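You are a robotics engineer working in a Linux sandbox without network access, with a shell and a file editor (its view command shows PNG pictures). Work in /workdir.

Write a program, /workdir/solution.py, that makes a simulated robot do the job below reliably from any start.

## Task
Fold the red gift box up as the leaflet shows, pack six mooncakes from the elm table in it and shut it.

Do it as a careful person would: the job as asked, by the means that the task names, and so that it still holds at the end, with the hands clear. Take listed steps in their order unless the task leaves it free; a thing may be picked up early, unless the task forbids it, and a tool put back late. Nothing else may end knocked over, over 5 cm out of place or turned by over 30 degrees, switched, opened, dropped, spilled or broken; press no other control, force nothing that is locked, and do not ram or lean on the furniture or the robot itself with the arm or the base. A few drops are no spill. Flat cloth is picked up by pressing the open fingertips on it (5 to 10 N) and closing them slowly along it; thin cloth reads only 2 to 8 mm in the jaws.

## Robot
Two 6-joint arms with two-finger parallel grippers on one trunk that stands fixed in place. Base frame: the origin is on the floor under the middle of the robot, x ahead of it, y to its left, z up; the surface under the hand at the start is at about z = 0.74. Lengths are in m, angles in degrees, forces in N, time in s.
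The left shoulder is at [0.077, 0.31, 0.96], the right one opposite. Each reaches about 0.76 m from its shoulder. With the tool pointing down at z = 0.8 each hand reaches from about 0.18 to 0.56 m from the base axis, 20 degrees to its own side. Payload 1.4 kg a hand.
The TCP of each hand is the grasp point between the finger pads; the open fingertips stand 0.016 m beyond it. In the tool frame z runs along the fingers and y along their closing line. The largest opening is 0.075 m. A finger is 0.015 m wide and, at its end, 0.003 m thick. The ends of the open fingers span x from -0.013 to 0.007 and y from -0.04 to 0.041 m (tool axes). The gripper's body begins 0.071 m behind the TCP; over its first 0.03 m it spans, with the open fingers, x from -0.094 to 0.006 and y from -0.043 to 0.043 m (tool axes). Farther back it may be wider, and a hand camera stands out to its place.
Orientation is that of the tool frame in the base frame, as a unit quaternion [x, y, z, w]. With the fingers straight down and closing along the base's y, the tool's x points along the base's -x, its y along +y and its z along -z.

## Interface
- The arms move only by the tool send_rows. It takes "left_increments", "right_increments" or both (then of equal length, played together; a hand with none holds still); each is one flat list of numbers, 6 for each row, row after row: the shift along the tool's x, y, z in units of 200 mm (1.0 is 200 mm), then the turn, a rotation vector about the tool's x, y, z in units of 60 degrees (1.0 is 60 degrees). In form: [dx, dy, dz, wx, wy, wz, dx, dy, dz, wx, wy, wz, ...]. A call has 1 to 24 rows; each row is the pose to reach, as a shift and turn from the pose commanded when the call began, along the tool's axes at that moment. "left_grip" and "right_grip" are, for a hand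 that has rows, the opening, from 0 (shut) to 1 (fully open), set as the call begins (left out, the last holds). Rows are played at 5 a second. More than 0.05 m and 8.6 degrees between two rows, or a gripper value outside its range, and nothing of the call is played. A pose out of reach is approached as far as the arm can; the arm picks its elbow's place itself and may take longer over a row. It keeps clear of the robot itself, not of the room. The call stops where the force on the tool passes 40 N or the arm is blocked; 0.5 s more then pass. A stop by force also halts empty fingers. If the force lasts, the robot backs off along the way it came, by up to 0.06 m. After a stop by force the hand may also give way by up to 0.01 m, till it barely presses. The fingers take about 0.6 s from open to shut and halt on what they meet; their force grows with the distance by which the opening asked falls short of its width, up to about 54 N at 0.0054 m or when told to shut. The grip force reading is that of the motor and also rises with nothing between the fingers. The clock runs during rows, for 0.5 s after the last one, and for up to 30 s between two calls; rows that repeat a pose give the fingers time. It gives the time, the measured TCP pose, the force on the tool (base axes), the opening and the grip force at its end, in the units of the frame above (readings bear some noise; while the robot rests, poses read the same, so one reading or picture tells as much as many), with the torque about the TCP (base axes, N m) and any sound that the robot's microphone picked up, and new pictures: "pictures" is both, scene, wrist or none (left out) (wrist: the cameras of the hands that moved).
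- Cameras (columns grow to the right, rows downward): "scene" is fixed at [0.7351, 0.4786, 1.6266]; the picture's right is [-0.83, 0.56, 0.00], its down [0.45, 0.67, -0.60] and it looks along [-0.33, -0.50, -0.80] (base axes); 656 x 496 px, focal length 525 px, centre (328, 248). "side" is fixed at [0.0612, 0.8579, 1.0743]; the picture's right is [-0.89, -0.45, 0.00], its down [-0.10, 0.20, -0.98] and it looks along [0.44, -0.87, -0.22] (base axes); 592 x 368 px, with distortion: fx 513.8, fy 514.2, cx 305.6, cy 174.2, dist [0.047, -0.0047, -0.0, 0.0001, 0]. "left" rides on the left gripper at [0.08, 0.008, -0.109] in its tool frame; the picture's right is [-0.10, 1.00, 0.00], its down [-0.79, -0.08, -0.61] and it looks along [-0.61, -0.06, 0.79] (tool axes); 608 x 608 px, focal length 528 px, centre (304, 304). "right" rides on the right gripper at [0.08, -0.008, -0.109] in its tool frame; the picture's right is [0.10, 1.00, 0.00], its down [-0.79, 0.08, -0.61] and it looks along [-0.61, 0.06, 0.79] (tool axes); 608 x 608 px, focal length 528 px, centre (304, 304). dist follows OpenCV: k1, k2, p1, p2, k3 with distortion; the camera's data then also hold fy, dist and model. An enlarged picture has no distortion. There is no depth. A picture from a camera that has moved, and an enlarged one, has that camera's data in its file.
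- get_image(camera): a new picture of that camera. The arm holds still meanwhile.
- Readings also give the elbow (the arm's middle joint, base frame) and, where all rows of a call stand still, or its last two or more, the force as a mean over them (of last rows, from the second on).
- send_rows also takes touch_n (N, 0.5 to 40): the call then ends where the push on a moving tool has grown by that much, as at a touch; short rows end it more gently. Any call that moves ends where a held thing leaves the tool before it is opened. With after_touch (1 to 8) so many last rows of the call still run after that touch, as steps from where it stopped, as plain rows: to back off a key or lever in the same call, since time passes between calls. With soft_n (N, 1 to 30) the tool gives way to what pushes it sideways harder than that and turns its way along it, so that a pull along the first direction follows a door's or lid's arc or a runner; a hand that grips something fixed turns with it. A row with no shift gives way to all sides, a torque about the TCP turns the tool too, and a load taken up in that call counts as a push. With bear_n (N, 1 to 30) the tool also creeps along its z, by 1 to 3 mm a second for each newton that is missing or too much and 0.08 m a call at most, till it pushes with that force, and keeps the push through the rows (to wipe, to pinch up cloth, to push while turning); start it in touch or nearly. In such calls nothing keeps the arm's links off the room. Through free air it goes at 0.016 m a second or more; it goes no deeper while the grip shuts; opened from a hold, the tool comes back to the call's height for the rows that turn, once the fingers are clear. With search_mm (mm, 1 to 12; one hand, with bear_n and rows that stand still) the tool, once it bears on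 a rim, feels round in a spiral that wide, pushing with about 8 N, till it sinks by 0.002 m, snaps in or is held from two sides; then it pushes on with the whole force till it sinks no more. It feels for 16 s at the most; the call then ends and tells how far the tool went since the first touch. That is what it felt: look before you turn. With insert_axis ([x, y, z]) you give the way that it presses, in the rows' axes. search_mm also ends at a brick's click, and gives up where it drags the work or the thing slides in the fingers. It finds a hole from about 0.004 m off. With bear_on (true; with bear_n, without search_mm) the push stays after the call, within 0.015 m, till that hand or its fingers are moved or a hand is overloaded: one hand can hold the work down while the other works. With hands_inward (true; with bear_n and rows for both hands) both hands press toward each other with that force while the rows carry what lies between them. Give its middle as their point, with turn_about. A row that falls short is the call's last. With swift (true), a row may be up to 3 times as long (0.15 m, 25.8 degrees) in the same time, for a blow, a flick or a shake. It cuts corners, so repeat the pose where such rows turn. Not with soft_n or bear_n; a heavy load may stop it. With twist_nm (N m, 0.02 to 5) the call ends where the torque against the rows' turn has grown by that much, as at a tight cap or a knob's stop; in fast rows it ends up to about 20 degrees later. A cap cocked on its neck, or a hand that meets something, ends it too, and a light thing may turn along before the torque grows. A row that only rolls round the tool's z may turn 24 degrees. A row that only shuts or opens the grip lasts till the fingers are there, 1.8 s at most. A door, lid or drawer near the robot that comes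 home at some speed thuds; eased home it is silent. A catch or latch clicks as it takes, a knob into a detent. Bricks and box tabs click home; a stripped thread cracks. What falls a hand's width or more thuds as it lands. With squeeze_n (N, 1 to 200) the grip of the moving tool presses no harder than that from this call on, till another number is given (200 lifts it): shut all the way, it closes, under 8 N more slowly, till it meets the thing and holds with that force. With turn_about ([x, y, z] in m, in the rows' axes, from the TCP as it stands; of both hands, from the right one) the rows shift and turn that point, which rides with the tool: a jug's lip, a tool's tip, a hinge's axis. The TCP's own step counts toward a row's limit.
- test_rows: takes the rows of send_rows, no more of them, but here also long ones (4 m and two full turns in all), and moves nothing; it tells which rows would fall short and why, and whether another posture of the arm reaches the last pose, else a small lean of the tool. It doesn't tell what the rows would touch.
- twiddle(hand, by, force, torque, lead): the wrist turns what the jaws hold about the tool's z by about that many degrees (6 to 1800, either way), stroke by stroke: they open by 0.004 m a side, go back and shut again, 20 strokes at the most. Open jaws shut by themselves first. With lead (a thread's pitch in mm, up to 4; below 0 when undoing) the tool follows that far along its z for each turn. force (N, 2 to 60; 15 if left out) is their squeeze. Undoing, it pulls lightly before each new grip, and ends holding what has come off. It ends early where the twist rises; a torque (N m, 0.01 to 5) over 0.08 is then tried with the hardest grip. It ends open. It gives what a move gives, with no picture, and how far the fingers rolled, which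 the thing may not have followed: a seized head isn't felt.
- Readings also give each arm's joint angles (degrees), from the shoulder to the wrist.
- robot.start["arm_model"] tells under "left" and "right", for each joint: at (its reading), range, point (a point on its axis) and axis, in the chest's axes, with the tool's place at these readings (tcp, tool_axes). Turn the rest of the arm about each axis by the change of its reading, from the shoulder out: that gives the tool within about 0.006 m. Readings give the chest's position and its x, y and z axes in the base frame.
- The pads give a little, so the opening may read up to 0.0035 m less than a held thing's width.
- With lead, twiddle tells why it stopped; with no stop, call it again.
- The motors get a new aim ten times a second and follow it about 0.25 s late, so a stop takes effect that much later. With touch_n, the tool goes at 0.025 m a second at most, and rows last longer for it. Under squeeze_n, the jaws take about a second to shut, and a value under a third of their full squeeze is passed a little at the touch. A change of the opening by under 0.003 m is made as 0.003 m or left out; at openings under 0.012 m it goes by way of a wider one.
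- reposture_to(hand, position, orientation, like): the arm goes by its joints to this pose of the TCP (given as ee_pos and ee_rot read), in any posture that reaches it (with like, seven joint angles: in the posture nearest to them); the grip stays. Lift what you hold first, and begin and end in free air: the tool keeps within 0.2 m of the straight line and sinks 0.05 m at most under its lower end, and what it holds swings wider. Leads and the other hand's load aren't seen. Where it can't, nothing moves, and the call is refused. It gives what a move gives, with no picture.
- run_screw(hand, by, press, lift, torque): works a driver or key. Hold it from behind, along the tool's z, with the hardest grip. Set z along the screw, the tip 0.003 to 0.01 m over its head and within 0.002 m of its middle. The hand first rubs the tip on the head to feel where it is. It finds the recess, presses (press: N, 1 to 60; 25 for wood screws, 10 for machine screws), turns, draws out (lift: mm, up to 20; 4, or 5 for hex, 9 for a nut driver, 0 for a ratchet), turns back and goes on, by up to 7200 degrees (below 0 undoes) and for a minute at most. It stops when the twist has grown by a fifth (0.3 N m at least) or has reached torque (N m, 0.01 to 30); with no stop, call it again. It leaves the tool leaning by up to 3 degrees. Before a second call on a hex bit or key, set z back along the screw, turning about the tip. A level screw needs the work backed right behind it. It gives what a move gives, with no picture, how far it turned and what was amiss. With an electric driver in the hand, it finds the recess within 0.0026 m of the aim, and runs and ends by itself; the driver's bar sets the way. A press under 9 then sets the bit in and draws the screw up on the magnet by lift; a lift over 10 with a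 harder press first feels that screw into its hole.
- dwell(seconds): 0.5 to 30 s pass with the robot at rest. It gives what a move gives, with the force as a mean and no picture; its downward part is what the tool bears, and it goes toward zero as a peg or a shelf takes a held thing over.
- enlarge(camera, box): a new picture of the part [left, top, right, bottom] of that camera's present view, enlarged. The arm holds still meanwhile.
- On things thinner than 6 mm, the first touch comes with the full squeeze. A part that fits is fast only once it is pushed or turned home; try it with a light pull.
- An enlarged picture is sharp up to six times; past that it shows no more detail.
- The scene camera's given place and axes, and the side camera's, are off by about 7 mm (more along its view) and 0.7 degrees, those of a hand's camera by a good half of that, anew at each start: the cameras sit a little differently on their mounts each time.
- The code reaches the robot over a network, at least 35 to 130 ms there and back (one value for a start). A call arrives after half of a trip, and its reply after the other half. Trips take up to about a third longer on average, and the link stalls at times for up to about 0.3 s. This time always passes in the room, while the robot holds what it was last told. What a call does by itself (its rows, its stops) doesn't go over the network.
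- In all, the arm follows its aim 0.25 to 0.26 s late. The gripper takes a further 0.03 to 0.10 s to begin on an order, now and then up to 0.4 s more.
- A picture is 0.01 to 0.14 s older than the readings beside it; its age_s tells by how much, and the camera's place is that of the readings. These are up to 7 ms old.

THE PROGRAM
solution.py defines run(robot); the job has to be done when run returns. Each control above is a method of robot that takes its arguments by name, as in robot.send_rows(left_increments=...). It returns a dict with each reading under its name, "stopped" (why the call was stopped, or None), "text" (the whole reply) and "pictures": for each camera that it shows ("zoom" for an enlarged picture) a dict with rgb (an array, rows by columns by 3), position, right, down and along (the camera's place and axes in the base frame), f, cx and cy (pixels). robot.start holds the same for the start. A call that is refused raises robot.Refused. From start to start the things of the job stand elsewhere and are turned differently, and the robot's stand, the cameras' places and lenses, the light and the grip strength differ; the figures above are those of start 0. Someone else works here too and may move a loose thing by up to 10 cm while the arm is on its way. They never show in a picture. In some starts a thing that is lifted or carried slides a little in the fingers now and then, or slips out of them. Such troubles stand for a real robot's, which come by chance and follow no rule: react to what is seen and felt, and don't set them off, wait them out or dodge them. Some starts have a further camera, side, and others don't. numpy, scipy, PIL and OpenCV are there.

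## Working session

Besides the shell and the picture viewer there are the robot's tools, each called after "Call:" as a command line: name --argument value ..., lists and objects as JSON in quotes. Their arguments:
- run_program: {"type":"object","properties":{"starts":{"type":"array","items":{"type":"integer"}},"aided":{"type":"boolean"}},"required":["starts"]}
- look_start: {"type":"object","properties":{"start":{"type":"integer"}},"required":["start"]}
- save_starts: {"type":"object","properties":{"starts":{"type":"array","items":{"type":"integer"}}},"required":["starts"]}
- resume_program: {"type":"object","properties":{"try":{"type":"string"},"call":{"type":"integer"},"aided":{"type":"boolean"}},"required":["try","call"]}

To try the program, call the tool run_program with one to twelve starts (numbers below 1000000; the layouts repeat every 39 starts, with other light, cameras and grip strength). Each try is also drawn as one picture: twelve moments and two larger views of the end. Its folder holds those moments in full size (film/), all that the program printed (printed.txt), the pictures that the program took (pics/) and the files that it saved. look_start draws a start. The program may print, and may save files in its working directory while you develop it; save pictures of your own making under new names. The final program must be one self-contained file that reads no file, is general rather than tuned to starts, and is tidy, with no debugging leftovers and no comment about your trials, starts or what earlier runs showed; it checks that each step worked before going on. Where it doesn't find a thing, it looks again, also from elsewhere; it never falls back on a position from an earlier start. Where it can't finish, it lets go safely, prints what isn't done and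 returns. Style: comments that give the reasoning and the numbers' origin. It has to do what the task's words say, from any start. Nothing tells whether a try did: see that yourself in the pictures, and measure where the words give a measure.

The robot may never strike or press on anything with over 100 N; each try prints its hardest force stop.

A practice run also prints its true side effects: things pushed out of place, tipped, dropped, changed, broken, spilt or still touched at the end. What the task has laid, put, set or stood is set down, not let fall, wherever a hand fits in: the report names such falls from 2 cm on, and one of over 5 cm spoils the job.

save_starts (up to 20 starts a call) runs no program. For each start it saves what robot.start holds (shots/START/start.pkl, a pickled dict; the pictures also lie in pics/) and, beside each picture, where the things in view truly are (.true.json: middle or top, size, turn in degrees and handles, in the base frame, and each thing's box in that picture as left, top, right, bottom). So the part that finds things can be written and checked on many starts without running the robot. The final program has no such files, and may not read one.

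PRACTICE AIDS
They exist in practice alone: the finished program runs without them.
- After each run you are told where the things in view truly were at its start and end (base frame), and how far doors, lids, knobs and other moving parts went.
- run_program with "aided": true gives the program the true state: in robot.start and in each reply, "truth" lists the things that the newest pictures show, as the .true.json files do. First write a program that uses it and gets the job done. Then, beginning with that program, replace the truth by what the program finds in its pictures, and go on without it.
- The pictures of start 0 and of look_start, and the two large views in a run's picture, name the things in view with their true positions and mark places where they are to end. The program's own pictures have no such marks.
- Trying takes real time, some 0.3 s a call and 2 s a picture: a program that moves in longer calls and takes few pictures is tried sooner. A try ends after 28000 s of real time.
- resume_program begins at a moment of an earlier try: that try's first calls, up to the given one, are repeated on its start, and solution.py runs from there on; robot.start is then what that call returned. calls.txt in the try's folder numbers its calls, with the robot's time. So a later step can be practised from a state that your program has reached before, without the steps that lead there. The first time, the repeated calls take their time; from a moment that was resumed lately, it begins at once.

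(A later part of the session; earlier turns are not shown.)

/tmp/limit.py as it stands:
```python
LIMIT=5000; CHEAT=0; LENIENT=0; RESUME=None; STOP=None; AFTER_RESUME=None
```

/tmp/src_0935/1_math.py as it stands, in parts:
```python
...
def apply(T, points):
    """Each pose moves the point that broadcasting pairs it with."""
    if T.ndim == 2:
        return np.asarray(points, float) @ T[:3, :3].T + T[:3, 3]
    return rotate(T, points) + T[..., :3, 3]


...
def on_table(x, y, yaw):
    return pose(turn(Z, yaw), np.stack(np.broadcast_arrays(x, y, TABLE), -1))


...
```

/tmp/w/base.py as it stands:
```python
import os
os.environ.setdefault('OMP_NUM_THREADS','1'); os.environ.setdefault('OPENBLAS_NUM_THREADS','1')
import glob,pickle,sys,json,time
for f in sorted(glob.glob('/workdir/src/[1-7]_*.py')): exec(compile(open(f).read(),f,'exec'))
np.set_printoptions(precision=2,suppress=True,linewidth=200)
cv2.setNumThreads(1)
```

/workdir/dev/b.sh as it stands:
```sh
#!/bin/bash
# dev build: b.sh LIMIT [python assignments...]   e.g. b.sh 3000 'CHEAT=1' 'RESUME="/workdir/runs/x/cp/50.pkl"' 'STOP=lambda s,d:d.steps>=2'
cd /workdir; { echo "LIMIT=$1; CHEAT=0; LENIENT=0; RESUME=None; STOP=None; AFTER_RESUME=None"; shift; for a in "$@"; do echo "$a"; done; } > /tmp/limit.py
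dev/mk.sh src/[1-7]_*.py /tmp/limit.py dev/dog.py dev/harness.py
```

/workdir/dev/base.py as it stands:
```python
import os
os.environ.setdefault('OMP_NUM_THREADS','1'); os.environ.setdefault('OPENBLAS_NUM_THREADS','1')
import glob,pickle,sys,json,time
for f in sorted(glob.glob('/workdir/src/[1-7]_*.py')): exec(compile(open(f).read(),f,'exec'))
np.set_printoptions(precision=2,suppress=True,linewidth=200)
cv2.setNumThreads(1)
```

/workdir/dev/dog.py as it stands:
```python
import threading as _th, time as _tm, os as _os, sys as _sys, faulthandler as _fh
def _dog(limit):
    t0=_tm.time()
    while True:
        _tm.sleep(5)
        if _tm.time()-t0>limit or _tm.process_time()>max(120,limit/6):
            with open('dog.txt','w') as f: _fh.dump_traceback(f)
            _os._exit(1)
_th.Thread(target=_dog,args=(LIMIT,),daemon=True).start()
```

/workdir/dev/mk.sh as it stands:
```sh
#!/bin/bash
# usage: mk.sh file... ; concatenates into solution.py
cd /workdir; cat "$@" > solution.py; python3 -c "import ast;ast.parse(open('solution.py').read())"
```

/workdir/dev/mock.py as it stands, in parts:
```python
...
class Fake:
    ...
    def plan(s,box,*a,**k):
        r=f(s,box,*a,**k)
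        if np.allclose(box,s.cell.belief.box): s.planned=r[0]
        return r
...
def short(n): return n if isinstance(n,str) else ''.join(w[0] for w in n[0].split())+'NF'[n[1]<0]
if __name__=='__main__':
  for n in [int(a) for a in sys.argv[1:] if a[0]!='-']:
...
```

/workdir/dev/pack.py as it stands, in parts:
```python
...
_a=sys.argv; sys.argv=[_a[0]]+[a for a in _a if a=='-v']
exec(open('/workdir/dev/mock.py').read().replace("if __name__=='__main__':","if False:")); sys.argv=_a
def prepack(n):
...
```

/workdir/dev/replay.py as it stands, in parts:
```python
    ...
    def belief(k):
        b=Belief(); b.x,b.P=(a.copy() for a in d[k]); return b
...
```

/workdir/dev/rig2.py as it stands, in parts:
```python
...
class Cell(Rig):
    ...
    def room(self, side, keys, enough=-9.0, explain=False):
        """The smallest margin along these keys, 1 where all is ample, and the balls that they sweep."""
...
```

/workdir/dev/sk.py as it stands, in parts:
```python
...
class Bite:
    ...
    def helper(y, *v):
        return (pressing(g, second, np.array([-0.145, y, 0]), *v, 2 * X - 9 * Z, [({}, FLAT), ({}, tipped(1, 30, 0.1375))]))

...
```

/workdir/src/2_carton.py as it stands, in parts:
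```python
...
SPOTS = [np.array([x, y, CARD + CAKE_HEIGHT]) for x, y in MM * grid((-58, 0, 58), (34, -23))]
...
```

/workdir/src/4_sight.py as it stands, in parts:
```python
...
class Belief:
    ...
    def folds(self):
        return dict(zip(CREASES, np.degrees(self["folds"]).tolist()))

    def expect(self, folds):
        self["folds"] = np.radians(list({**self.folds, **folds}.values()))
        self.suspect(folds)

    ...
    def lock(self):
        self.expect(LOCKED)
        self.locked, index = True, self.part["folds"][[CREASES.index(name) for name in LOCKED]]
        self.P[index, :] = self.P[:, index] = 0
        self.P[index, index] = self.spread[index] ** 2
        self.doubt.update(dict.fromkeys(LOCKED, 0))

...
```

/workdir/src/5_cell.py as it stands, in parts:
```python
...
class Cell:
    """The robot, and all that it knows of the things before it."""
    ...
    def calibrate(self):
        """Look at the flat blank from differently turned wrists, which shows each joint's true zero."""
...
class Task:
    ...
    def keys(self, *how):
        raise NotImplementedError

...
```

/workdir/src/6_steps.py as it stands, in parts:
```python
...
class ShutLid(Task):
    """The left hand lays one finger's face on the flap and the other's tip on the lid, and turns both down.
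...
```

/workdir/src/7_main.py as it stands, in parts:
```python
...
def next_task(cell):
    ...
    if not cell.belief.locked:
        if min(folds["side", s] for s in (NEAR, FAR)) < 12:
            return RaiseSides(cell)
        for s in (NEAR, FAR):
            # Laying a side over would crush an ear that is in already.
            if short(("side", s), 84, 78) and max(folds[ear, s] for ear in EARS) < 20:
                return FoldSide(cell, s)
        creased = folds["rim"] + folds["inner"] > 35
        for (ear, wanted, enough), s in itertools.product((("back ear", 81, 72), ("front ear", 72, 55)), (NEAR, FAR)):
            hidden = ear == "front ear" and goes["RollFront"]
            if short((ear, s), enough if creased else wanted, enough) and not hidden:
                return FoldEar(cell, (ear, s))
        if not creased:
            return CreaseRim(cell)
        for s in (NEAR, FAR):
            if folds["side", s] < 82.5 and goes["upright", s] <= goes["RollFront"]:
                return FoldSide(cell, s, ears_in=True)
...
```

```bash
cd /workdir; cat > /tmp/t6.py <<'E'
import sys; sys.argv=['x']
exec(open('/workdir/dev/mock.py').read().replace("if __name__=='__main__':","if False:"))
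np.set_printoptions(precision=1,suppress=True)
r=Fake(32); c=Cell(r); c.calibrate(); c.room.loose=[]; c.room.packed=list(SPOTS); c.belief.lock()
for back,lid in ((12,16),(52,50)):
  c.belief.expect({'back':back,'lid':lid,'flap':70,('wing',1):86,('wing',-1):86,('back ear',1):86,('back ear',-1):86})
  t=ShutLid(c)
  for pl in ((.42,.06,166),(.44,.03,180),(.45,.06,156),(.39,.06,172)):
    s,w,a=t.plan(on_table(*pl)); print(pl,round(s,2),w and (w.how,round(w.score,2)),a and (a.how,round(a.score,2)))
  for k in (t.keys(0,1) if back<20 else t.helper.keys(45,0,1)):
    ends=[apply(k.T,[0,sg*k.width/2,0])[1:]*1000 for sg in (1,-1)]; print(*ends,'F',k.force[1:],'at',apply(k.T,k.at)[1:]*1000,{n:round(v) for n,v in k.folds.items()})
E
python3 /tmp/t6.py
```

```text
box [0.422, 0.037] 181.0 edge 0.27 end -0.44 leaflet x 0.69 6 cakes
(0.42, 0.06, 166) 0.49 ((35, -1), np.float64(0.91)) ((45, 0, 1), np.float64(1.02))
(0.44, 0.03, 180) 0.25 ((0, -1), np.float64(0.39)) ((55, -35, 1), np.float64(0.25))
(0.45, 0.06, 156) 0.58 ((35, -1), np.float64(0.92)) ((55, 0, 1), np.float64(0.8))
(0.39, 0.06, 172) 0.5 ((35, -1), np.float64(0.64)) ((55, 0, 1), np.float64(0.77))
[-74.  85.] [-89.  73.] F [0. 0.] at [-81.5  79. ] {}
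[-62.  40.] [-77.  28.] F [  0. -10.] at [-69.5  34. ] {}
[-124.5   67.9] [-139.5   55.9] F [0. 0.] at [-132.    61.9] {}
[-71.1 140.8] [-141.1  140.8] F [0. 0.] at [-71.1 140.8] {'back': 88, 'lid': 74, 'flap': 70}
[-21.1 140.8] [-91.1 140.8] F [0. 0.] at [-21.1 140.8] {'back': 88, 'lid': 74, 'flap': 70}
[-21.1  75.8] [-91.1  75.8] F [ 0. -3.] at [-21.1  75.8] {'back': 88, 'lid': 74, 'flap': 70}
[ 0.3 70.3] [-69.7  71.5] F [ 2. -3.] at [ 0.3 70.3] {'back': 88, 'lid': 73, 'flap': 70}
[14.8 69. ] [-55.   73.8] F [ 7. -4.] at [14.8 69. ] {'back': 88, 'lid': 70, 'flap': 108}
[12.  61.4] [-57.9  57.7] F [ 7.  -4.5] at [12.  61.4] {'back': 88, 'lid': 77, 'flap': 108}
[10.  52.3] [-58.7  39. ] F [ 7.  -4.5] at [10.  52.3] {'back': 88, 'lid': 85, 'flap': 108}
[ 4.7 51.1] [-65.2  47.5] F [ 2. -8.] at [ 4.7 51.1] {'back': 88, 'lid': 86, 'flap': 99}
[ 4.2 44.9] [-65.5  51. ] F [ 0. -9.] at [ 4.2 44.9] {'back': 88, 'lid': 91, 'flap': 90}
[  4.2 104.9] [-65.5 111. ] F [0. 0.] at [  4.2 104.9] {'back': 88, 'lid': 91, 'flap': 90}
(0.42, 0.06, 166) 0.56 ((35, -1), np.float64(0.91)) ((55, 20, 1), np.float64(0.93))
(0.44, 0.03, 180) 0.39 ((35, -1), np.float64(0.76)) ((55, 0, 1), np.float64(1.04))
(0.45, 0.06, 156) 0.65 ((35, -1), np.float64(0.92)) ((45, 20, 1), np.float64(0.92))
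(0.39, 0.06, 172) 0.55 ((35, -1), np.float64(0.64)) ((55, 20, 1), np.float64(0.93))
[124.9 133. ] [126.1 131.3] F [0. 0.] at [125.5 132.1] {'back': 52, 'lid': 50}
[113.3  67.1] [114.5  65.5] F [0. 0.] at [113.9  66.3] {'back': 52, 'lid': 50}
[93.6 62.8] [94.9 61.3] F [-1.  0.] at [94.3 62.1] {'back': 52, 'lid': 50}
[83.5 65.2] [84.8 63.7] F [-2.5 -0.3] at [84.2 64.4] {'back': 61, 'lid': 51}
[73.2 65.8] [74.5 64.3] F [-4.  -0.7] at [73.9 65.1] {'back': 70, 'lid': 52}
[63.  64.8] [64.3 63.3] F [-5.5 -1. ] at [63.6 64.1] {'back': 79, 'lid': 53}
[53.1 62.1] [54.4 60.6] F [-7.  -2.2] at [53.7 61.4] {'back': 88, 'lid': 54}
[52.4 61.3] [53.7 59.8] F [-7.  -3.4] at [53.  60.5] {'back': 88, 'lid': 56}
[51.7 60.4] [53.  58.9] F [-7.  -4.6] at [52.4 59.6] {'back': 88, 'lid': 58}
[51.1 59.5] [52.4 58. ] F [-7.  -5.8] at [51.7 58.7] {'back': 88, 'lid': 61}
[50.5 58.6] [51.8 57.1] F [-7. -7.] at [51.1 57.8] {'back': 88, 'lid': 63}
[50.5 58.6] [51.8 57.1] F [-2. -7.] at [51.1 57.8] {'back': 88, 'lid': 63}
[34.  98.1] [35.4 96.8] F [0. 0.] at [34.7 97.5] {'back': 88, 'lid': 66}
[108.6  86.4] [110.  85.] F [0. 0.] at [109.3  85.7] {'back': 88, 'lid': 72, 'flap': 70}
[103.6  28.4] [105.  27.] F [0. 0.] at [104.3  27.7] {'back': 88, 'lid': 72, 'flap': 70}
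[75.6 28.4] [77. 27.] F [-1.  0.] at [76.3 27.7] {'back': 88, 'lid': 72, 'flap': 70}
[75.6 28.4] [77. 27.] F [-8.  0.] at [76.3 27.7] {'back': 88, 'lid': 72, 'flap': 70}
[98.6 33.4] [100.  32.] F [0. 0.] at [99.3 32.7] {'back': 88, 'lid': 72, 'flap': 70}
[118.6  91.4] [120.  90.] F [0. 0.] at [119.3  90.7] {'back': 88, 'lid': 72, 'flap': 70}
```

```bash
cd /workdir; dev/b.sh 5000; python3 -c "import ast;ast.parse(open('solution.py').read())"
```

```text
(no output)
```

Call:
run_program --starts '[112,80,87,83,91,92,94,95,97,100]' --aided true

```text
start 112: the program ran to its end; ended at 943 s after 475 calls; force stops 1, the hardest at 40 N; side effects: none; picture: runs/099_start112/film.png
truly, at the start (base frame, m): red gift box middle [0.401, 0.068, 0.741], turned -168.0 degrees; mooncake middle [0.46, 0.279, 0.753], turned -19.0 degrees; red gift box inside top [0.402, 0.067, 0.743], turned -168.0 degrees; mooncake middle [0.474, -0.276, 0.753], turned 43.0 degrees; mooncake middle [0.21, 0.232, 0.753], turned -90.0 degrees; mooncake middle [0.333, -0.344, 0.753], turned -46.0 degrees; mooncake middle [0.338, 0.311, 0.753], turned -25.0 degrees; mooncake middle [0.231, -0.184, 0.753], turned -44.0 degrees; red gift box right lid wing middle [0.334, -0.137, 0.741], turned to 0.0 degrees (shut 90.0, open 0.0); red gift box right back ear middle [0.306, -0.047, 0.741], turned to 0.0 degrees (shut 90.0, open 0.0); red gift box right front ear middle [0.267, 0.139, 0.741], turned to 0.0 degrees (shut 90.0, open 0.0); red gift box lid middle [0.438, -0.112, 0.741], turned to 0.0 degrees (shut 90.0, open 0.0); red gift box front wall middle [0.382, 0.161, 0.741], turned to -0.0 degrees (shut 90.0, open 0.0); red gift box back wall middle [0.42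, -0.025, 0.741], turned to -0.0 degrees (shut 90.0, open 0.0); red gift box wall top middle [0.378, 0.184, 0.741], turned to -0.0 degrees (shut 90.0, open 0.0); red gift box inner wall middle [0.373, 0.207, 0.741], turned to 0.0 degrees (shut 90.0, open 0.0)
truly, at the end (base frame, m): red gift box middle [0.43, 0.061, 0.741], turned 164.0 degrees; mooncake middle [0.481, 0.009, 0.756], turned -138.0 degrees; red gift box inside top [0.43, 0.06, 0.743], turned 164.0 degrees; mooncake middle [0.492, 0.067, 0.756], turned -159.0 degrees; mooncake middle [0.424, 0.03, 0.756], turned 58.0 degrees; mooncake middle [0.438, 0.084, 0.756], turned 78.0 degrees; mooncake middle [0.372, 0.043, 0.756], turned -118.0 degrees; mooncake middle [0.382, 0.101, 0.756], turned 32.0 degrees; red gift box right front ear middle [0.381, 0.149, 0.762], turned to 89.5 degrees (shut 90.0, open 0.0); red gift box right side middle [0.337, 0.088, 0.762], turned to 89.5 degrees (shut 90.0, open 0.0); red gift box right lid wing middle [0.34, 0.083, 0.764], turned to 87.3 degrees (shut 90.0, open 0.0); red gift box wall top middle [0.45, 0.13, 0.783], turned to 88.3 degrees (shut 90.0, open 0.0); green lead middle [0.293, 0.445, 0.742]; red gift box front wall middle [0.45, 0.133, 0.762], turned to 89.3 degrees (shut 90.0, open 0.0); red gift box inner wall middle [0.449, 0.126, 0.763], turned to 90.7 degrees (shut 90.0, open 0.0); red gift box lid flap middle [0.447, 0.122, 0.76], turned to 85.4 degrees (shut 90.0, open 0.0)
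truly, parts that move: red gift box right lid wing turns from 90 (shut) to 0 (open) degrees: 0 at the start, 0 to 143.9 on the way, 87.3 at the end; red gift box right back ear turns from 90 (shut) to 0 (open) degrees: 0 at the start, -21.3 to 147 on the way, 90.5 at the end; red gift box right front ear turns from 90 (shut) to 0 (open) degrees: 0 at the start, -20.9 to 146.5 on the way, 89.5 at the end; red gift box lid turns from 90 (shut) to 0 (open) degrees: 0 at the start, -0.1 to 94.4 on the way, 94.4 at the end; red gift box front wall turns from 90 (shut) to 0 (open) degrees: -0 at the start, -0.4 to 91.4 on the way, 89.3 at the end; red gift box back wall turns from 90 (shut) to 0 (open) degrees: -0 at the start, -0.9 to 91 on the way, 88.6 at the end; red gift box wall top turns from 90 (shut) to 0 (open) degrees: -0 at the start, -0.1 to 114 on the way, 88.3 at the end; red gift box inner wall turns from 90 (shut) to 0 (open) degrees: 0 at the start, -0.2 to 99.5 on the way, 90.7 at the end
('side', -1): stopped in row 10 (left hand): the force on the tool passed its limit at 40 N (the readings are from after the stop); the commanded pose is now the measured one

start 80: the program ran to its end; ended at 1063 s after 539 calls; force stops 0; side effects: none; picture: runs/099_start80/film.png
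truly, at the start (base frame, m): red gift box middle [0.461, -0.022, 0.741], turned -165.0 degrees; mooncake middle [0.468, -0.371, 0.753], turned -34.0 degrees; red gift box inside top [0.461, -0.024, 0.743], turned -165.0 degrees; mooncake middle [0.377, -0.34, 0.753], turned -49.0 degrees; mooncake middle [0.498, 0.226, 0.753], turned -32.0 degrees; mooncake middle [0.381, 0.237, 0.753], turned -118.0 degrees; mooncake middle [0.584, 0.17, 0.753], turned -11.0 degrees; mooncake middle [0.566, -0.359, 0.753], turned -2.0 degrees; red gift box right lid wing middle [0.405, -0.231, 0.741], turned to 0.0 degrees (shut 90.0, open 0.0); red gift box right back ear middle [0.372, -0.143, 0.741], turned to 0.0 degrees (shut 90.0, open 0.0); wide green plug middle [0.372, 0.509, 0.744], turned -107.0 degrees; green lead middle [0.393, 0.395, 0.742]; small green plug middle [0.414, 0.507, 0.744], turned 88.0 degrees; red gift box right side middle [0.347, -0.053, 0.741], turned to 0.0 degrees (shut 90.0, open 0.0); wide yellow plug middle [0.452, 0.509, 0.744], turned -21.0 degrees; red gift box lid middle [0.508, -0.2, 0.741], turned to 0.0 degrees (shut 90.0, open 0.0)
truly, at the end (base frame, m): red gift box middle [0.438, 0.064, 0.741], turned 172.0 degrees; mooncake middle [0.496, 0.019, 0.756], turned -41.0 degrees; red gift box inside top [0.438, 0.062, 0.743], turned 172.0 degrees; mooncake middle [0.494, 0.079, 0.756], turned -90.0 degrees; mooncake middle [0.437, 0.03, 0.756], turned -27.0 degrees; mooncake middle [0.442, 0.089, 0.756], turned 44.0 degrees; mooncake middle [0.379, 0.043, 0.756], turned 71.0 degrees; mooncake middle [0.384, 0.097, 0.756], turned 79.0 degrees; red gift box right front ear middle [0.378, 0.144, 0.762], turned to 89.5 degrees (shut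 90.0, open 0.0); red gift box right side middle [0.342, 0.078, 0.762], turned to 89.4 degrees (shut 90.0, open 0.0); red gift box wall top middle [0.448, 0.134, 0.783], turned to 86.8 degrees (shut 90.0, open 0.0); red gift box right lid wing middle [0.346, 0.074, 0.764], turned to 87.3 degrees (shut 90.0, open 0.0); green lead middle [0.393, 0.395, 0.742]; red gift box front wall middle [0.449, 0.137, 0.762], turned to 89.3 degrees (shut 90.0, open 0.0); red gift box inner wall middle [0.448, 0.13, 0.763], turned to 92.2 degrees (shut 90.0, open 0.0); red gift box lid flap middle [0.447, 0.127, 0.76], turned to 87.0 degrees (shut 90.0, open 0.0)
truly, parts that move: red gift box right lid wing turns from 90 (shut) to 0 (open) degrees: 0 at the start, 0 to 143.3 on the way, 87.3 at the end; red gift box right back ear turns from 90 (shut) to 0 (open) degrees: 0 at the start, -19.9 to 147 on the way, 91.5 at the end; red gift box right side turns from 90 (shut) to 0 (open) degrees: 0 at the start, 0 to 144.6 on the way, 89.4 at the end; red gift box lid turns from 90 (shut) to 0 (open) degrees: 0 at the start, -0.1 to 93.1 on the way, 93.1 at the end; red gift box back wall turns from 90 (shut) to 0 (open) degrees: -0 at the start, -1 to 90.7 on the way, 90.1 at the end; red gift box inner wall turns from 90 (shut) to 0 (open) degrees: 0 at the start, -0.2 to 109.5 on the way, 92.2 at the end; red gift box right front ear turns from 90 (shut) to 0 (open) degrees: 0 at the start, -19.5 to 147.3 on the way, 89.5 at the end; red gift box wall top turns from 90 (shut) to 0 (open) degrees: -0 at the start, -0 to 114.9 on the way, 86.8 at the end
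RollFront: the tabs haven't clicked

start 87: the program ran to its end; ended at 1247 s after 679 calls; force stops 1, the hardest at 40 N; side effects: none; picture: runs/099_start87/film.png
truly, at the start (base frame, m): red gift box middle [0.477, 0.024, 0.741], turned 179.0 degrees; mooncake middle [0.505, -0.314, 0.753], turned -17.0 degrees; red gift box inside top [0.477, 0.022, 0.743], turned 179.0 degrees; mooncake middle [0.612, -0.326, 0.753], turned 4.0 degrees; mooncake middle [0.599, 0.31, 0.753], turned -8.0 degrees; mooncake middle [0.361, 0.268, 0.753], turned -111.0 degrees; mooncake middle [0.422, -0.319, 0.753], turned -74.0 degrees; mooncake middle [0.463, 0.266, 0.753], turned -12.0 degrees; red gift box right lid wing middle [0.368, -0.162, 0.741], turned to 0.0 degrees (shut 90.0, open 0.0); red gift box right back ear middle [0.36, -0.069, 0.741], turned to 0.0 degrees (shut 90.0, open 0.0); red gift box lid middle [0.476, -0.16, 0.741], turned to 0.0 degrees (shut 90.0, open 0.0); red gift box lid flap middle [0.475, -0.245, 0.741], turned to 0.0 degrees (shut 90.0, open 0.0); red gift box back wall middle [0.476, -0.071, 0.741], turned to -0.0 degrees (shut 90.0, open 0.0); red gift box right front ear middle [0.361, 0.122, 0.741], turned to 0.0 degrees (shut 90.0, open 0.0); red gift box right side middle [0.36, 0.025, 0.741], turned to 0.0 degrees (shut 90.0, open 0.0); red gift box left lid wing middle [0.583, -0.164, 0.741], turned to 0.0 degrees (shut 90.0, open 0.0)
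truly, at the end (base frame, m): red gift box middle [0.417, 0.306, 0.741], turned 178.0 degrees; mooncake middle [0.477, 0.295, 0.756], turned 29.0 degrees; red gift box inside top [0.417, 0.304, 0.743], turned 178.0 degrees; mooncake middle [0.481, 0.344, 0.756], turned 56.0 degrees; mooncake middle [0.423, 0.281, 0.756], turned -11.0 degrees; mooncake middle [0.419, 0.329, 0.756], turned 59.0 degrees; mooncake middle [0.359, 0.296, 0.756], turned -32.0 degrees; mooncake middle [0.359, 0.344, 0.756], turned -76.0 degrees; red gift box lid flap middle [0.412, 0.16, 0.908], turned to 59.1 degrees (shut 90.0, open 0.0); red gift box right lid wing middle [0.318, 0.19, 0.838], turned to 77.1 degrees (shut 90.0, open 0.0); red gift box lid middle [0.413, 0.174, 0.83], turned to 33.3 degrees (shut 90.0, open 0.0); red gift box left lid wing middle [0.508, 0.185, 0.838], turned to 81.2 degrees (shut 90.0, open 0.0); red gift box right back ear middle [0.341, 0.236, 0.762], turned to 86.7 degrees (shut 90.0, open 0.0); red gift box back wall middle [0.414, 0.215, 0.754], turned to 36.1 degrees (shut 90.0, open 0.0); red gift box right side middle [0.32, 0.309, 0.762], turned to 89.1 degrees (shut 90.0, open 0.0); red gift box left back ear middle [0.488, 0.232, 0.762], turned to 87.0 degrees (shut 90.0, open 0.0)
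truly, parts that move: red gift box right lid wing turns from 90 (shut) to 0 (open) degrees: 0 at the start, 0 to 143.3 on the way, 77.1 at the end; red gift box right back ear turns from 90 (shut) to 0 (open) degrees: 0 at the start, -18.7 to 146.1 on the way, 86.7 at the end; red gift box lid turns from 90 (shut) to 0 (open) degrees: 0 at the start, -1.6 to 83.3 on the way, 33.3 at the end; red gift box lid flap turns from 90 (shut) to 0 (open) degrees: 0 at the start, 0 to 130.7 on the way, 59.1 at the end; red gift box back wall turns from 90 (shut) to 0 (open) degrees: -0 at the start, -3.5 to 90.7 on the way, 36.1 at the end; red gift box right front ear turns from 90 (shut) to 0 (open) degrees: 0 at the start, -18.3 to 145.2 on the way, 89.5 at the end; red gift box right side turns from 90 (shut) to 0 (open) degrees: 0 at the start, 0 to 144.2 on the way, 89.1 at the end; red gift box left lid wing turns from 90 (shut) to 0 (open) degrees: 0 at the start, 0 to 145.5 on the way, 81.2 at the end
RaiseSides: row 10 (row 10: the arm would meet the other arm; short by 0.006 m and 1.0 degrees)
RollFront: stopped in row 2 (left hand): the force on the tool passed its limit at 40 N (the readings are from after the stop); the commanded pose is now the measured one
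ShutLid: the box isn't where it was
ShutLid: the box isn't where it was
('wing', 1): no way is free
('wing', -1): no way is free
Not done: ShutLid doesn't work out.

start 83: the program ran to its end; ended at 978 s after 502 calls; force stops 1, the hardest at 40 N; side effects: none; picture: runs/099_start83/film.png
truly, at the start (base frame, m): red gift box middle [0.489, 0.034, 0.741], turned 177.0 degrees; mooncake middle [0.38, 0.276, 0.753], turned -67.0 degrees; red gift box inside top [0.489, 0.032, 0.743], turned 177.0 degrees; mooncake middle [0.512, 0.303, 0.753], turned -12.0 degrees; mooncake middle [0.547, -0.307, 0.753], turned -17.0 degrees; mooncake middle [0.461, -0.312, 0.753], turned -73.0 degrees; mooncake middle [0.592, 0.319, 0.753], turned 35.0 degrees; mooncake middle [0.669, -0.322, 0.753], turned 31.0 degrees; red gift box right lid wing middle [0.372, -0.147, 0.741], turned to 0.0 degrees (shut 90.0, open 0.0); red gift box right back ear middle [0.367, -0.053, 0.741], turned to 0.0 degrees (shut 90.0, open 0.0); wide green plug middle [0.422, 0.559, 0.744], turned -107.0 degrees; small green plug middle [0.464, 0.557, 0.744], turned 88.0 degrees; green lead middle [0.443, 0.445, 0.742]; red gift box right side middle [0.372, 0.041, 0.741], turned to 0.0 degrees (shut 90.0, open 0.0); red gift box lid middle [0.479, -0.15, 0.741], turned to 0.0 degrees (shut 90.0, open 0.0); red gift box back wall middle [0.484, -0.06, 0.741], turned to -0.0 degrees (shut 90.0, open 0.0)
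truly, at the end (base frame, m): red gift box middle [0.458, 0.066, 0.741], turned 158.0 degrees; mooncake middle [0.5, 0.014, 0.756], turned -71.0 degrees; red gift box inside top [0.457, 0.064, 0.743], turned 158.0 degrees; mooncake middle [0.521, 0.066, 0.756], turned 69.0 degrees; mooncake middle [0.45, 0.033, 0.756], turned -170.0 degrees; mooncake middle [0.467, 0.09, 0.756], turned -1.0 degrees; mooncake middle [0.393, 0.057, 0.756], turned -86.0 degrees; mooncake middle [0.414, 0.111, 0.756], turned 103.0 degrees; red gift box right front ear middle [0.419, 0.158, 0.762], turned to 89.5 degrees (shut 90.0, open 0.0); red gift box right side middle [0.368, 0.103, 0.762], turned to 89.5 degrees (shut 90.0, open 0.0); red gift box right lid wing middle [0.37, 0.098, 0.764], turned to 87.3 degrees (shut 90.0, open 0.0); red gift box wall top middle [0.485, 0.131, 0.783], turned to 90.6 degrees (shut 90.0, open 0.0); red gift box front wall middle [0.486, 0.134, 0.762], turned to 89.3 degrees (shut 90.0, open 0.0); red gift box inner wall middle [0.483, 0.128, 0.762], turned to 88.6 degrees (shut 90.0, open 0.0); red gift box lid flap middle [0.482, 0.124, 0.76], turned to 85.6 degrees (shut 90.0, open 0.0); red gift box lid middle [0.455, 0.06, 0.779], turned to 94.1 degrees (shut 90.0, open 0.0)
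truly, parts that move: red gift box right lid wing turns from 90 (shut) to 0 (open) degrees: 0 at the start, 0 to 143.8 on the way, 87.3 at the end; red gift box right back ear turns from 90 (shut) to 0 (open) degrees: 0 at the start, -19.9 to 146.5 on the way, 90.8 at the end; red gift box right side turns from 90 (shut) to 0 (open) degrees: 0 at the start, 0 to 144.6 on the way, 89.5 at the end; red gift box lid turns from 90 (shut) to 0 (open) degrees: 0 at the start, -1.4 to 94.1 on the way, 94.1 at the end; red gift box back wall turns from 90 (shut) to 0 (open) degrees: -0 at the start, -0.1 to 91.1 on the way, 88.9 at the end; red gift box right front ear turns from 90 (shut) to 0 (open) degrees: 0 at the start, -19.5 to 145 on the way, 89.5 at the end; red gift box lid flap turns from 90 (shut) to 0 (open) degrees: 0 at the start, 0 to 118.9 on the way, 85.6 at the end; red gift box inner wall turns from 90 (shut) to 0 (open) degrees: 0 at the start, 0 to 108.6 on the way, 88.6 at the end
RollFront: stopped in row 2 (left hand): the force on the tool passed its limit at 40 N (the readings are from after the stop); the commanded pose is now the measured one

start 91: the program ran to its end; ended at 1021 s after 553 calls; force stops 0; side effects: none; picture: runs/099_start91/film.png
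truly, at the start (base frame, m): red gift box middle [0.387, 0.036, 0.741], turned 153.0 degrees; mooncake middle [0.437, -0.297, 0.753], turned -40.0 degrees; red gift box inside top [0.386, 0.035, 0.743], turned 153.0 degrees; mooncake middle [0.35, -0.314, 0.753], turned -53.0 degrees; mooncake middle [0.346, 0.26, 0.753], turned -115.0 degrees; mooncake middle [0.484, -0.183, 0.753], turned 34.0 degrees; mooncake middle [0.54, 0.268, 0.753], turned 12.0 degrees; mooncake middle [0.457, 0.3, 0.753], turned -28.0 degrees; red gift box left lid wing middle [0.4, -0.179, 0.741], turned to 0.0 degrees (shut 90.0, open 0.0); red gift box lid middle [0.305, -0.129, 0.741], turned to -0.0 degrees (shut 90.0, open 0.0); red gift box lid flap middle [0.267, -0.205, 0.741], turned to 0.0 degrees (shut 90.0, open 0.0); red gift box left back ear middle [0.45, -0.1, 0.741], turned to 0.0 degrees (shut 90.0, open 0.0); red gift box back wall middle [0.345, -0.049, 0.741], turned to -0.0 degrees (shut 90.0, open 0.0); red gift box right lid wing middle [0.207, -0.083, 0.741], turned to 0.0 degrees (shut 90.0, open 0.0); red gift box right side middle [0.282, 0.088, 0.741], turned to 0.0 degrees (shut 90.0, open 0.0); red gift box left side middle [0.492, -0.016, 0.741], turned to 0.0 degrees (shut 90.0, open 0.0)
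truly, at the end (base frame, m): red gift box middle [0.431, 0.063, 0.741], turned 171.0 degrees; mooncake middle [0.486, 0.018, 0.756], turned -18.0 degrees; red gift box inside top [0.431, 0.061, 0.743], turned 171.0 degrees; mooncake middle [0.492, 0.076, 0.756], turned -163.0 degrees; mooncake middle [0.434, 0.027, 0.756], turned -21.0 degrees; mooncake middle [0.439, 0.088, 0.756], turned 135.0 degrees; mooncake middle [0.372, 0.041, 0.756], turned 49.0 degrees; mooncake middle [0.382, 0.097, 0.756], turned 34.0 degrees; red gift box right front ear middle [0.372, 0.144, 0.762], turned to 89.5 degrees (shut 90.0, open 0.0); red gift box wall top middle [0.442, 0.133, 0.783], turned to 79.3 degrees (shut 90.0, open 0.0); red gift box right side middle [0.336, 0.078, 0.762], turned to 89.6 degrees (shut 90.0, open 0.0); red gift box right lid wing middle [0.339, 0.073, 0.764], turned to 87.3 degrees (shut 90.0, open 0.0); red gift box front wall middle [0.442, 0.136, 0.762], turned to 89.4 degrees (shut 90.0, open 0.0); red gift box inner wall middle [0.441, 0.129, 0.764], turned to 99.5 degrees (shut 90.0, open 0.0); red gift box lid flap middle [0.441, 0.125, 0.76], turned to 85.6 degrees (shut 90.0, open 0.0); green lead middle [0.343, 0.445, 0.742]
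truly, parts that move: red gift box left lid wing turns from 90 (shut) to 0 (open) degrees: 0 at the start, 0 to 145.6 on the way, 87.3 at the end; red gift box lid turns from 90 (shut) to 0 (open) degrees: -0 at the start, -2.3 to 94.3 on the way, 94.3 at the end; red gift box lid flap turns from 90 (shut) to 0 (open) degrees: 0 at the start, 0 to 119.1 on the way, 85.6 at the end; red gift box left back ear turns from 90 (shut) to 0 (open) degrees: 0 at the start, -17.6 to 146.8 on the way, 91.8 at the end; red gift box back wall turns from 90 (shut) to 0 (open) degrees: -0 at the start, -8.6 to 91 on the way, 88.7 at the end; red gift box right lid wing turns from 90 (shut) to 0 (open) degrees: 0 at the start, 0 to 144.3 on the way, 87.3 at the end; red gift box right side turns from 90 (shut) to 0 (open) degrees: 0 at the start, 0 to 145.2 on the way, 89.6 at the end; red gift box left side turns from 90 (shut) to 0 (open) degrees: 0 at the start, 0 to 143.8 on the way, 88.5 at the end
CreaseRim: row 5 (row 5: the arm would meet the other arm; short by 0.004 m and 0.0 degrees)
CreaseRim: row 5 (row 5: the arm would meet the other arm; short by 0.006 m and 1.0 degrees)
CreaseRim: row 5 (row 5: the arm would meet the other arm; short by 0.004 m and 0.0 degrees)
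RollFront: the tabs haven't clicked

start 92: the program ran to its end; ended at 854 s after 479 calls; force stops 0; side effects: none; picture: runs/099_start92/film.png
truly, at the start (base frame, m): red gift box middle [0.503, 0.068, 0.742], turned 170.0 degrees; mooncake middle [0.571, -0.279, 0.753], turned 38.0 degrees; red gift box inside top [0.503, 0.067, 0.743], turned 170.0 degrees; mooncake middle [0.431, -0.335, 0.753], turned -5.0 degrees; mooncake middle [0.604, 0.269, 0.753], turned 3.0 degrees; mooncake middle [0.354, -0.298, 0.753], turned -41.0 degrees; mooncake middle [0.406, 0.282, 0.753], turned -58.0 degrees; mooncake middle [0.505, 0.305, 0.753], turned -48.0 degrees; red gift box right front ear middle [0.404, 0.183, 0.741], turned to 0.0 degrees (shut 90.0, open 0.0); red gift box right lid wing middle [0.366, -0.098, 0.741], turned to 0.0 degrees (shut 90.0, open 0.0); red gift box lid flap middle [0.458, -0.197, 0.741], turned to 0.0 degrees (shut 90.0, open 0.0); red gift box right side middle [0.387, 0.088, 0.742], turned to 0.0 degrees (shut 90.0, open 0.0); red gift box lid middle [0.472, -0.113, 0.741], turned to 0.0 degrees (shut 90.0, open 0.0); red gift box wall top middle [0.523, 0.185, 0.741], turned to 0.0 degrees (shut 90.0, open 0.0); red gift box front wall middle [0.519, 0.162, 0.742], turned to 0.0 degrees (shut 90.0, open 0.0); red gift box inner wall middle [0.527, 0.209, 0.741], turned to 0.0 degrees (shut 90.0, open 0.0)
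truly, at the end (base frame, m): red gift box middle [0.466, 0.026, 0.742], turned -165.0 degrees; mooncake middle [0.576, -0.291, 0.753], turned 28.0 degrees; red gift box inside top [0.467, 0.024, 0.743], turned -165.0 degrees; mooncake middle [0.431, -0.335, 0.753], turned -5.0 degrees; mooncake middle [0.604, 0.269, 0.753], turned 3.0 degrees; mooncake middle [0.354, -0.3, 0.753], turned -42.0 degrees; mooncake middle [0.406, 0.282, 0.753], turned -58.0 degrees; mooncake middle [0.505, 0.305, 0.753], turned -48.0 degrees; red gift box right lid wing middle [0.41, -0.183, 0.742], turned to 0.1 degrees (shut 90.0, open 0.0); red gift box wall top middle [0.441, 0.12, 0.777], turned to 60.0 degrees (shut 90.0, open 0.0); red gift box inner wall middle [0.447, 0.1, 0.784], turned to 58.3 degrees (shut 90.0, open 0.0); red gift box right front ear middle [0.378, 0.077, 0.763], turned to 86.0 degrees (shut 90.0, open 0.0); red gift box front wall middle [0.444, 0.109, 0.758], turned to 52.5 degrees (shut 90.0, open 0.0); red gift box right back ear middle [0.412, -0.063, 0.763], turned to 87.1 degrees (shut 90.0, open 0.0); green lead middle [0.393, 0.445, 0.742]; red gift box lid flap middle [0.535, -0.235, 0.742], turned to 0.1 degrees (shut 90.0, open 0.0)
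truly, parts that move: red gift box right front ear turns from 90 (shut) to 0 (open) degrees: 0 at the start, -17.8 to 146.8 on the way, 86 at the end; red gift box right lid wing turns from 90 (shut) to 0 (open) degrees: 0 at the start, 0 to 0.1 on the way, 0.1 at the end; red gift box lid flap turns from 90 (shut) to 0 (open) degrees: 0 at the start, 0 to 0.1 on the way, 0.1 at the end; red gift box right side turns from 90 (shut) to 0 (open) degrees: 0 at the start, 0 to 144 on the way, 86.6 at the end; red gift box lid turns from 90 (shut) to 0 (open) degrees: 0 at the start, -1.8 to 5.2 on the way, -0 at the end; red gift box wall top turns from 90 (shut) to 0 (open) degrees: 0 at the start, -0.1 to 113.6 on the way, 60 at the end; red gift box front wall turns from 90 (shut) to 0 (open) degrees: 0 at the start, -2.7 to 91.3 on the way, 52.5 at the end; red gift box inner wall turns from 90 (shut) to 0 (open) degrees: 0 at the start, 0 to 107.5 on the way, 58.3 at the end
RaiseSides: row 14 (row 14: the arm would meet the other arm; short by 0.004 m and 1.0 degrees)
RaiseSides: row 11 (row 11: the arm would meet the other arm; short by 0.004 m and 1.0 degrees)
RollFront: the tabs haven't clicked
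RollFront: the tabs haven't clicked
RollFront: the tabs haven't clicked
RollFront: the tabs haven't clicked
RollFront: the tabs haven't clicked
Not done: RollFront doesn't work out.

start 94: the program ran to its end; ended at 1001 s after 546 calls; force stops 0; side effects: none; picture: runs/099_start94/film.png
truly, at the start (base frame, m): red gift box middle [0.449, 0.01, 0.741], turned -178.0 degrees; mooncake middle [0.597, -0.35, 0.753], turned 14.0 degrees; red gift box inside top [0.449, 0.008, 0.743], turned -178.0 degrees; mooncake middle [0.338, 0.263, 0.753], turned -91.0 degrees; mooncake middle [0.365, -0.337, 0.753], turned -57.0 degrees; mooncake middle [0.44, 0.312, 0.753], turned -58.0 degrees; mooncake middle [0.471, -0.345, 0.753], turned -37.0 degrees; mooncake middle [0.465, 0.223, 0.753], turned 0.0 degrees; red gift box right front ear middle [0.328, 0.102, 0.741], turned to 0.0 degrees (shut 90.0, open 0.0); red gift box right lid wing middle [0.348, -0.181, 0.741], turned to 0.0 degrees (shut 90.0, open 0.0); red gift box lid middle [0.456, -0.174, 0.741], turned to 0.0 degrees (shut 90.0, open 0.0); red gift box right side middle [0.331, 0.006, 0.741], turned to 0.0 degrees (shut 90.0, open 0.0); red gift box lid flap middle [0.459, -0.259, 0.741], turned to 0.0 degrees (shut 90.0, open 0.0); red gift box right back ear middle [0.335, -0.088, 0.741], turned to 0.0 degrees (shut 90.0, open 0.0); red gift box back wall middle [0.452, -0.085, 0.741], turned to -0.0 degrees (shut 90.0, open 0.0); red gift box front wall middle [0.445, 0.105, 0.741], turned to -0.0 degrees (shut 90.0, open 0.0)
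truly, at the end (base frame, m): red gift box middle [0.421, 0.06, 0.741], turned 172.0 degrees; mooncake middle [0.477, 0.013, 0.756], turned -90.0 degrees; red gift box inside top [0.421, 0.058, 0.743], turned 172.0 degrees; mooncake middle [0.482, 0.072, 0.756], turned 167.0 degrees; mooncake middle [0.418, 0.024, 0.756], turned -15.0 degrees; mooncake middle [0.424, 0.081, 0.756], turned 49.0 degrees; mooncake middle [0.363, 0.034, 0.756], turned -39.0 degrees; mooncake middle [0.373, 0.096, 0.756], turned 67.0 degrees; red gift box right front ear middle [0.362, 0.141, 0.762], turned to 89.5 degrees (shut 90.0, open 0.0); red gift box wall top middle [0.432, 0.13, 0.783], turned to 82.0 degrees (shut 90.0, open 0.0); red gift box right side middle [0.326, 0.074, 0.762], turned to 89.6 degrees (shut 90.0, open 0.0); red gift box right lid wing middle [0.329, 0.07, 0.764], turned to 87.3 degrees (shut 90.0, open 0.0); red gift box front wall middle [0.432, 0.134, 0.762], turned to 89.3 degrees (shut 90.0, open 0.0); red gift box inner wall middle [0.431, 0.127, 0.763], turned to 96.9 degrees (shut 90.0, open 0.0); red gift box lid flap middle [0.431, 0.122, 0.76], turned to 85.2 degrees (shut 90.0, open 0.0); red gift box lid middle [0.42, 0.054, 0.779], turned to 94.6 degrees (shut 90.0, open 0.0)
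truly, parts that move: red gift box right front ear turns from 90 (shut) to 0 (open) degrees: 0 at the start, -19.8 to 146.9 on the way, 89.5 at the end; red gift box right lid wing turns from 90 (shut) to 0 (open) degrees: 0 at the start, 0 to 143.7 on the way, 87.3 at the end; red gift box lid turns from 90 (shut) to 0 (open) degrees: 0 at the start, -0.2 to 94.6 on the way, 94.6 at the end; red gift box right side turns from 90 (shut) to 0 (open) degrees: 0 at the start, 0 to 144.8 on the way, 89.6 at the end; red gift box lid flap turns from 90 (shut) to 0 (open) degrees: 0 at the start, 0 to 119.3 on the way, 85.2 at the end; red gift box right back ear turns from 90 (shut) to 0 (open) degrees: 0 at the start, -20.2 to 146.2 on the way, 91.6 at the end; red gift box back wall turns from 90 (shut) to 0 (open) degrees: -0 at the start, -0.8 to 90.8 on the way, 88.5 at the end; red gift box front wall turns from 90 (shut) to 0 (open) degrees: -0 at the start, -3.2 to 91 on the way, 89.3 at the end
RaiseSides: row 16 (row 16: the arm would meet the other arm; short by 0.009 m and 2.0 degrees)
RollFront: the tabs haven't clicked
cake 4: the right jaws don't hold what they should

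start 95: the program ran to its end; ended at 969 s after 516 calls; force stops 0; side effects: none; picture: runs/099_start95/film.png
truly, at the start (base frame, m): red gift box middle [0.432, 0.096, 0.741], turned -177.0 degrees; mooncake middle [0.487, 0.358, 0.753], turned -25.0 degrees; red gift box inside top [0.432, 0.095, 0.743], turned -177.0 degrees; mooncake middle [0.601, 0.34, 0.753], turned -12.0 degrees; mooncake middle [0.4, 0.337, 0.753], turned -90.0 degrees; mooncake middle [0.405, -0.287, 0.753], turned -83.0 degrees; mooncake middle [0.66, -0.165, 0.753], turned 48.0 degrees; mooncake middle [0.473, -0.298, 0.753], turned 1.0 degrees; red gift box right lid wing middle [0.334, -0.096, 0.741], turned to 0.0 degrees (shut 90.0, open 0.0); red gift box right back ear middle [0.32, -0.003, 0.741], turned to 0.0 degrees (shut 90.0, open 0.0); red gift box lid middle [0.441, -0.088, 0.741], turned to 0.0 degrees (shut 90.0, open 0.0); red gift box lid flap middle [0.446, -0.173, 0.741], turned to 0.0 degrees (shut 90.0, open 0.0); red gift box back wall middle [0.437, 0.002, 0.741], turned to -0.0 degrees (shut 90.0, open 0.0); red gift box right side middle [0.315, 0.091, 0.741], turned to 0.0 degrees (shut 90.0, open 0.0); green lead middle [0.393, 0.495, 0.742]; red gift box left lid wing middle [0.549, -0.085, 0.741], turned to 0.0 degrees (shut 90.0, open 0.0)
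truly, at the end (base frame, m): red gift box middle [0.45, 0.063, 0.741], turned 156.0 degrees; mooncake middle [0.495, 0.006, 0.756], turned -72.0 degrees; red gift box inside top [0.45, 0.061, 0.743], turned 156.0 degrees; mooncake middle [0.517, 0.059, 0.756], turned -176.0 degrees; mooncake middle [0.442, 0.027, 0.756], turned 166.0 degrees; mooncake middle [0.462, 0.082, 0.756], turned 41.0 degrees; mooncake middle [0.387, 0.055, 0.756], turned -39.0 degrees; mooncake middle [0.41, 0.109, 0.756], turned 95.0 degrees; red gift box right side middle [0.362, 0.103, 0.762], turned to 89.6 degrees (shut 90.0, open 0.0); red gift box right lid wing middle [0.364, 0.097, 0.764], turned to 87.3 degrees (shut 90.0, open 0.0); red gift box right front ear middle [0.415, 0.157, 0.762], turned to 89.5 degrees (shut 90.0, open 0.0); red gift box wall top middle [0.48, 0.128, 0.783], turned to 81.0 degrees (shut 90.0, open 0.0); red gift box lid middle [0.448, 0.057, 0.779], turned to 94.4 degrees (shut 90.0, open 0.0); red gift box inner wall middle [0.478, 0.124, 0.763], turned to 97.8 degrees (shut 90.0, open 0.0); red gift box front wall middle [0.481, 0.131, 0.762], turned to 89.4 degrees (shut 90.0, open 0.0); red gift box lid flap middle [0.476, 0.12, 0.76], turned to 85.4 degrees (shut 90.0, open 0.0)
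truly, parts that move: red gift box right lid wing turns from 90 (shut) to 0 (open) degrees: 0 at the start, 0 to 143.1 on the way, 87.3 at the end; red gift box right back ear turns from 90 (shut) to 0 (open) degrees: 0 at the start, -21.8 to 146.6 on the way, 91.3 at the end; red gift box lid turns from 90 (shut) to 0 (open) degrees: 0 at the start, -0.2 to 94.4 on the way, 94.4 at the end; red gift box lid flap turns from 90 (shut) to 0 (open) degrees: 0 at the start, 0 to 119.7 on the way, 85.4 at the end; red gift box back wall turns from 90 (shut) to 0 (open) degrees: -0 at the start, -1 to 91.4 on the way, 89 at the end; red gift box right side turns from 90 (shut) to 0 (open) degrees: 0 at the start, 0 to 145.3 on the way, 89.6 at the end; red gift box left lid wing turns from 90 (shut) to 0 (open) degrees: 0 at the start, 0 to 145.3 on the way, 87.3 at the end; red gift box right front ear turns from 90 (shut) to 0 (open) degrees: 0 at the start, -21.3 to 147.1 on the way, 89.5 at the end
cake 4: the right jaws don't hold what they should

start 97: the program ran to its end; ended at 25 s after 17 calls; force stops 0; side effects: none; picture: runs/099_start97/film.png
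truly, at the start (base frame, m): red gift box middle [0.465, 0.111, 0.741], turned 160.0 degrees; mooncake middle [0.265, 0.292, 0.753], turned -101.0 degrees; red gift box inside top [0.464, 0.109, 0.743], turned 160.0 degrees; mooncake middle [0.549, -0.234, 0.753], turned -10.0 degrees; mooncake middle [0.361, -0.233, 0.753], turned -94.0 degrees; mooncake middle [0.647, 0.256, 0.753], turned 3.0 degrees; mooncake middle [0.428, 0.348, 0.753], turned -44.0 degrees; mooncake middle [0.453, -0.266, 0.753], turned -17.0 degrees; red gift box right lid wing middle [0.3, -0.028, 0.741], turned to 0.0 degrees (shut 90.0, open 0.0); red gift box right side middle [0.355, 0.151, 0.741], turned to 0.0 degrees (shut 90.0, open 0.0); red gift box right front ear middle [0.388, 0.241, 0.741], turned to 0.0 degrees (shut 90.0, open 0.0); red gift box lid middle [0.402, -0.062, 0.741], turned to 0.0 degrees (shut 90.0, open 0.0); red gift box lid flap middle [0.373, -0.142, 0.741], turned to 0.0 degrees (shut 90.0, open 0.0); red gift box right back ear middle [0.323, 0.062, 0.741], turned to 0.0 degrees (shut 90.0, open 0.0); red gift box front wall middle [0.497, 0.2, 0.741], turned to -0.0 degrees (shut 90.0, open 0.0); red gift box wall top middle [0.505, 0.223, 0.741], turned to -0.0 degrees (shut 90.0, open 0.0)
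truly, at the end (base frame, m): red gift box middle [0.465, 0.111, 0.741], turned 160.0 degrees; mooncake middle [0.265, 0.292, 0.753], turned -101.0 degrees; red gift box inside top [0.464, 0.109, 0.743], turned 160.0 degrees; mooncake middle [0.549, -0.234, 0.753], turned -10.0 degrees; mooncake middle [0.361, -0.233, 0.753], turned -94.0 degrees; mooncake middle [0.647, 0.256, 0.753], turned 3.0 degrees; mooncake middle [0.428, 0.348, 0.753], turned -44.0 degrees; mooncake middle [0.453, -0.266, 0.753], turned -17.0 degrees; red gift box right back ear middle [0.323, 0.062, 0.741], turned to 0.0 degrees (shut 90.0, open 0.0); red gift box right lid wing middle [0.3, -0.028, 0.741], turned to 0.0 degrees (shut 90.0, open 0.0); red gift box right side middle [0.355, 0.151, 0.741], turned to 0.0 degrees (shut 90.0, open 0.0); red gift box back wall middle [0.433, 0.022, 0.741], turned to -0.0 degrees (shut 90.0, open 0.0); red gift box lid middle [0.402, -0.062, 0.741], turned to 0.0 degrees (shut 90.0, open 0.0); red gift box right front ear middle [0.388, 0.241, 0.741], turned to 0.0 degrees (shut 90.0, open 0.0); red gift box lid flap middle [0.373, -0.142, 0.741], turned to 0.0 degrees (shut 90.0, open 0.0); red gift box front wall middle [0.497, 0.2, 0.741], turned to -0.0 degrees (shut 90.0, open 0.0)
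truly, parts that move: red gift box right lid wing turns from 90 (shut) to 0 (open) degrees: 0 at the start, 0 to 0 on the way, 0 at the end; red gift box right side turns from 90 (shut) to 0 (open) degrees: 0 at the start, 0 to 0 on the way, 0 at the end; red gift box right front ear turns from 90 (shut) to 0 (open) degrees: 0 at the start, 0 to 0 on the way, 0 at the end; red gift box lid turns from 90 (shut) to 0 (open) degrees: 0 at the start, 0 to 0 on the way, 0 at the end; red gift box lid flap turns from 90 (shut) to 0 (open) degrees: 0 at the start, 0 to 0 on the way, 0 at the end; red gift box right back ear turns from 90 (shut) to 0 (open) degrees: 0 at the start, 0 to 0 on the way, 0 at the end; red gift box front wall turns from 90 (shut) to 0 (open) degrees: -0 at the start, -0 to -0 on the way, -0 at the end; red gift box wall top turns from 90 (shut) to 0 (open) degrees: -0 at the start, -0 to -0 on the way, -0 at the end
Not done: row 19 (row 19: the arm would meet the other arm; short by 0.02 m and 5.0 degrees).

start 100: the program ran to its end; ended at 1206 s after 629 calls; force stops 1, the hardest at 40 N; side effects: none; picture: runs/099_start100/film.png
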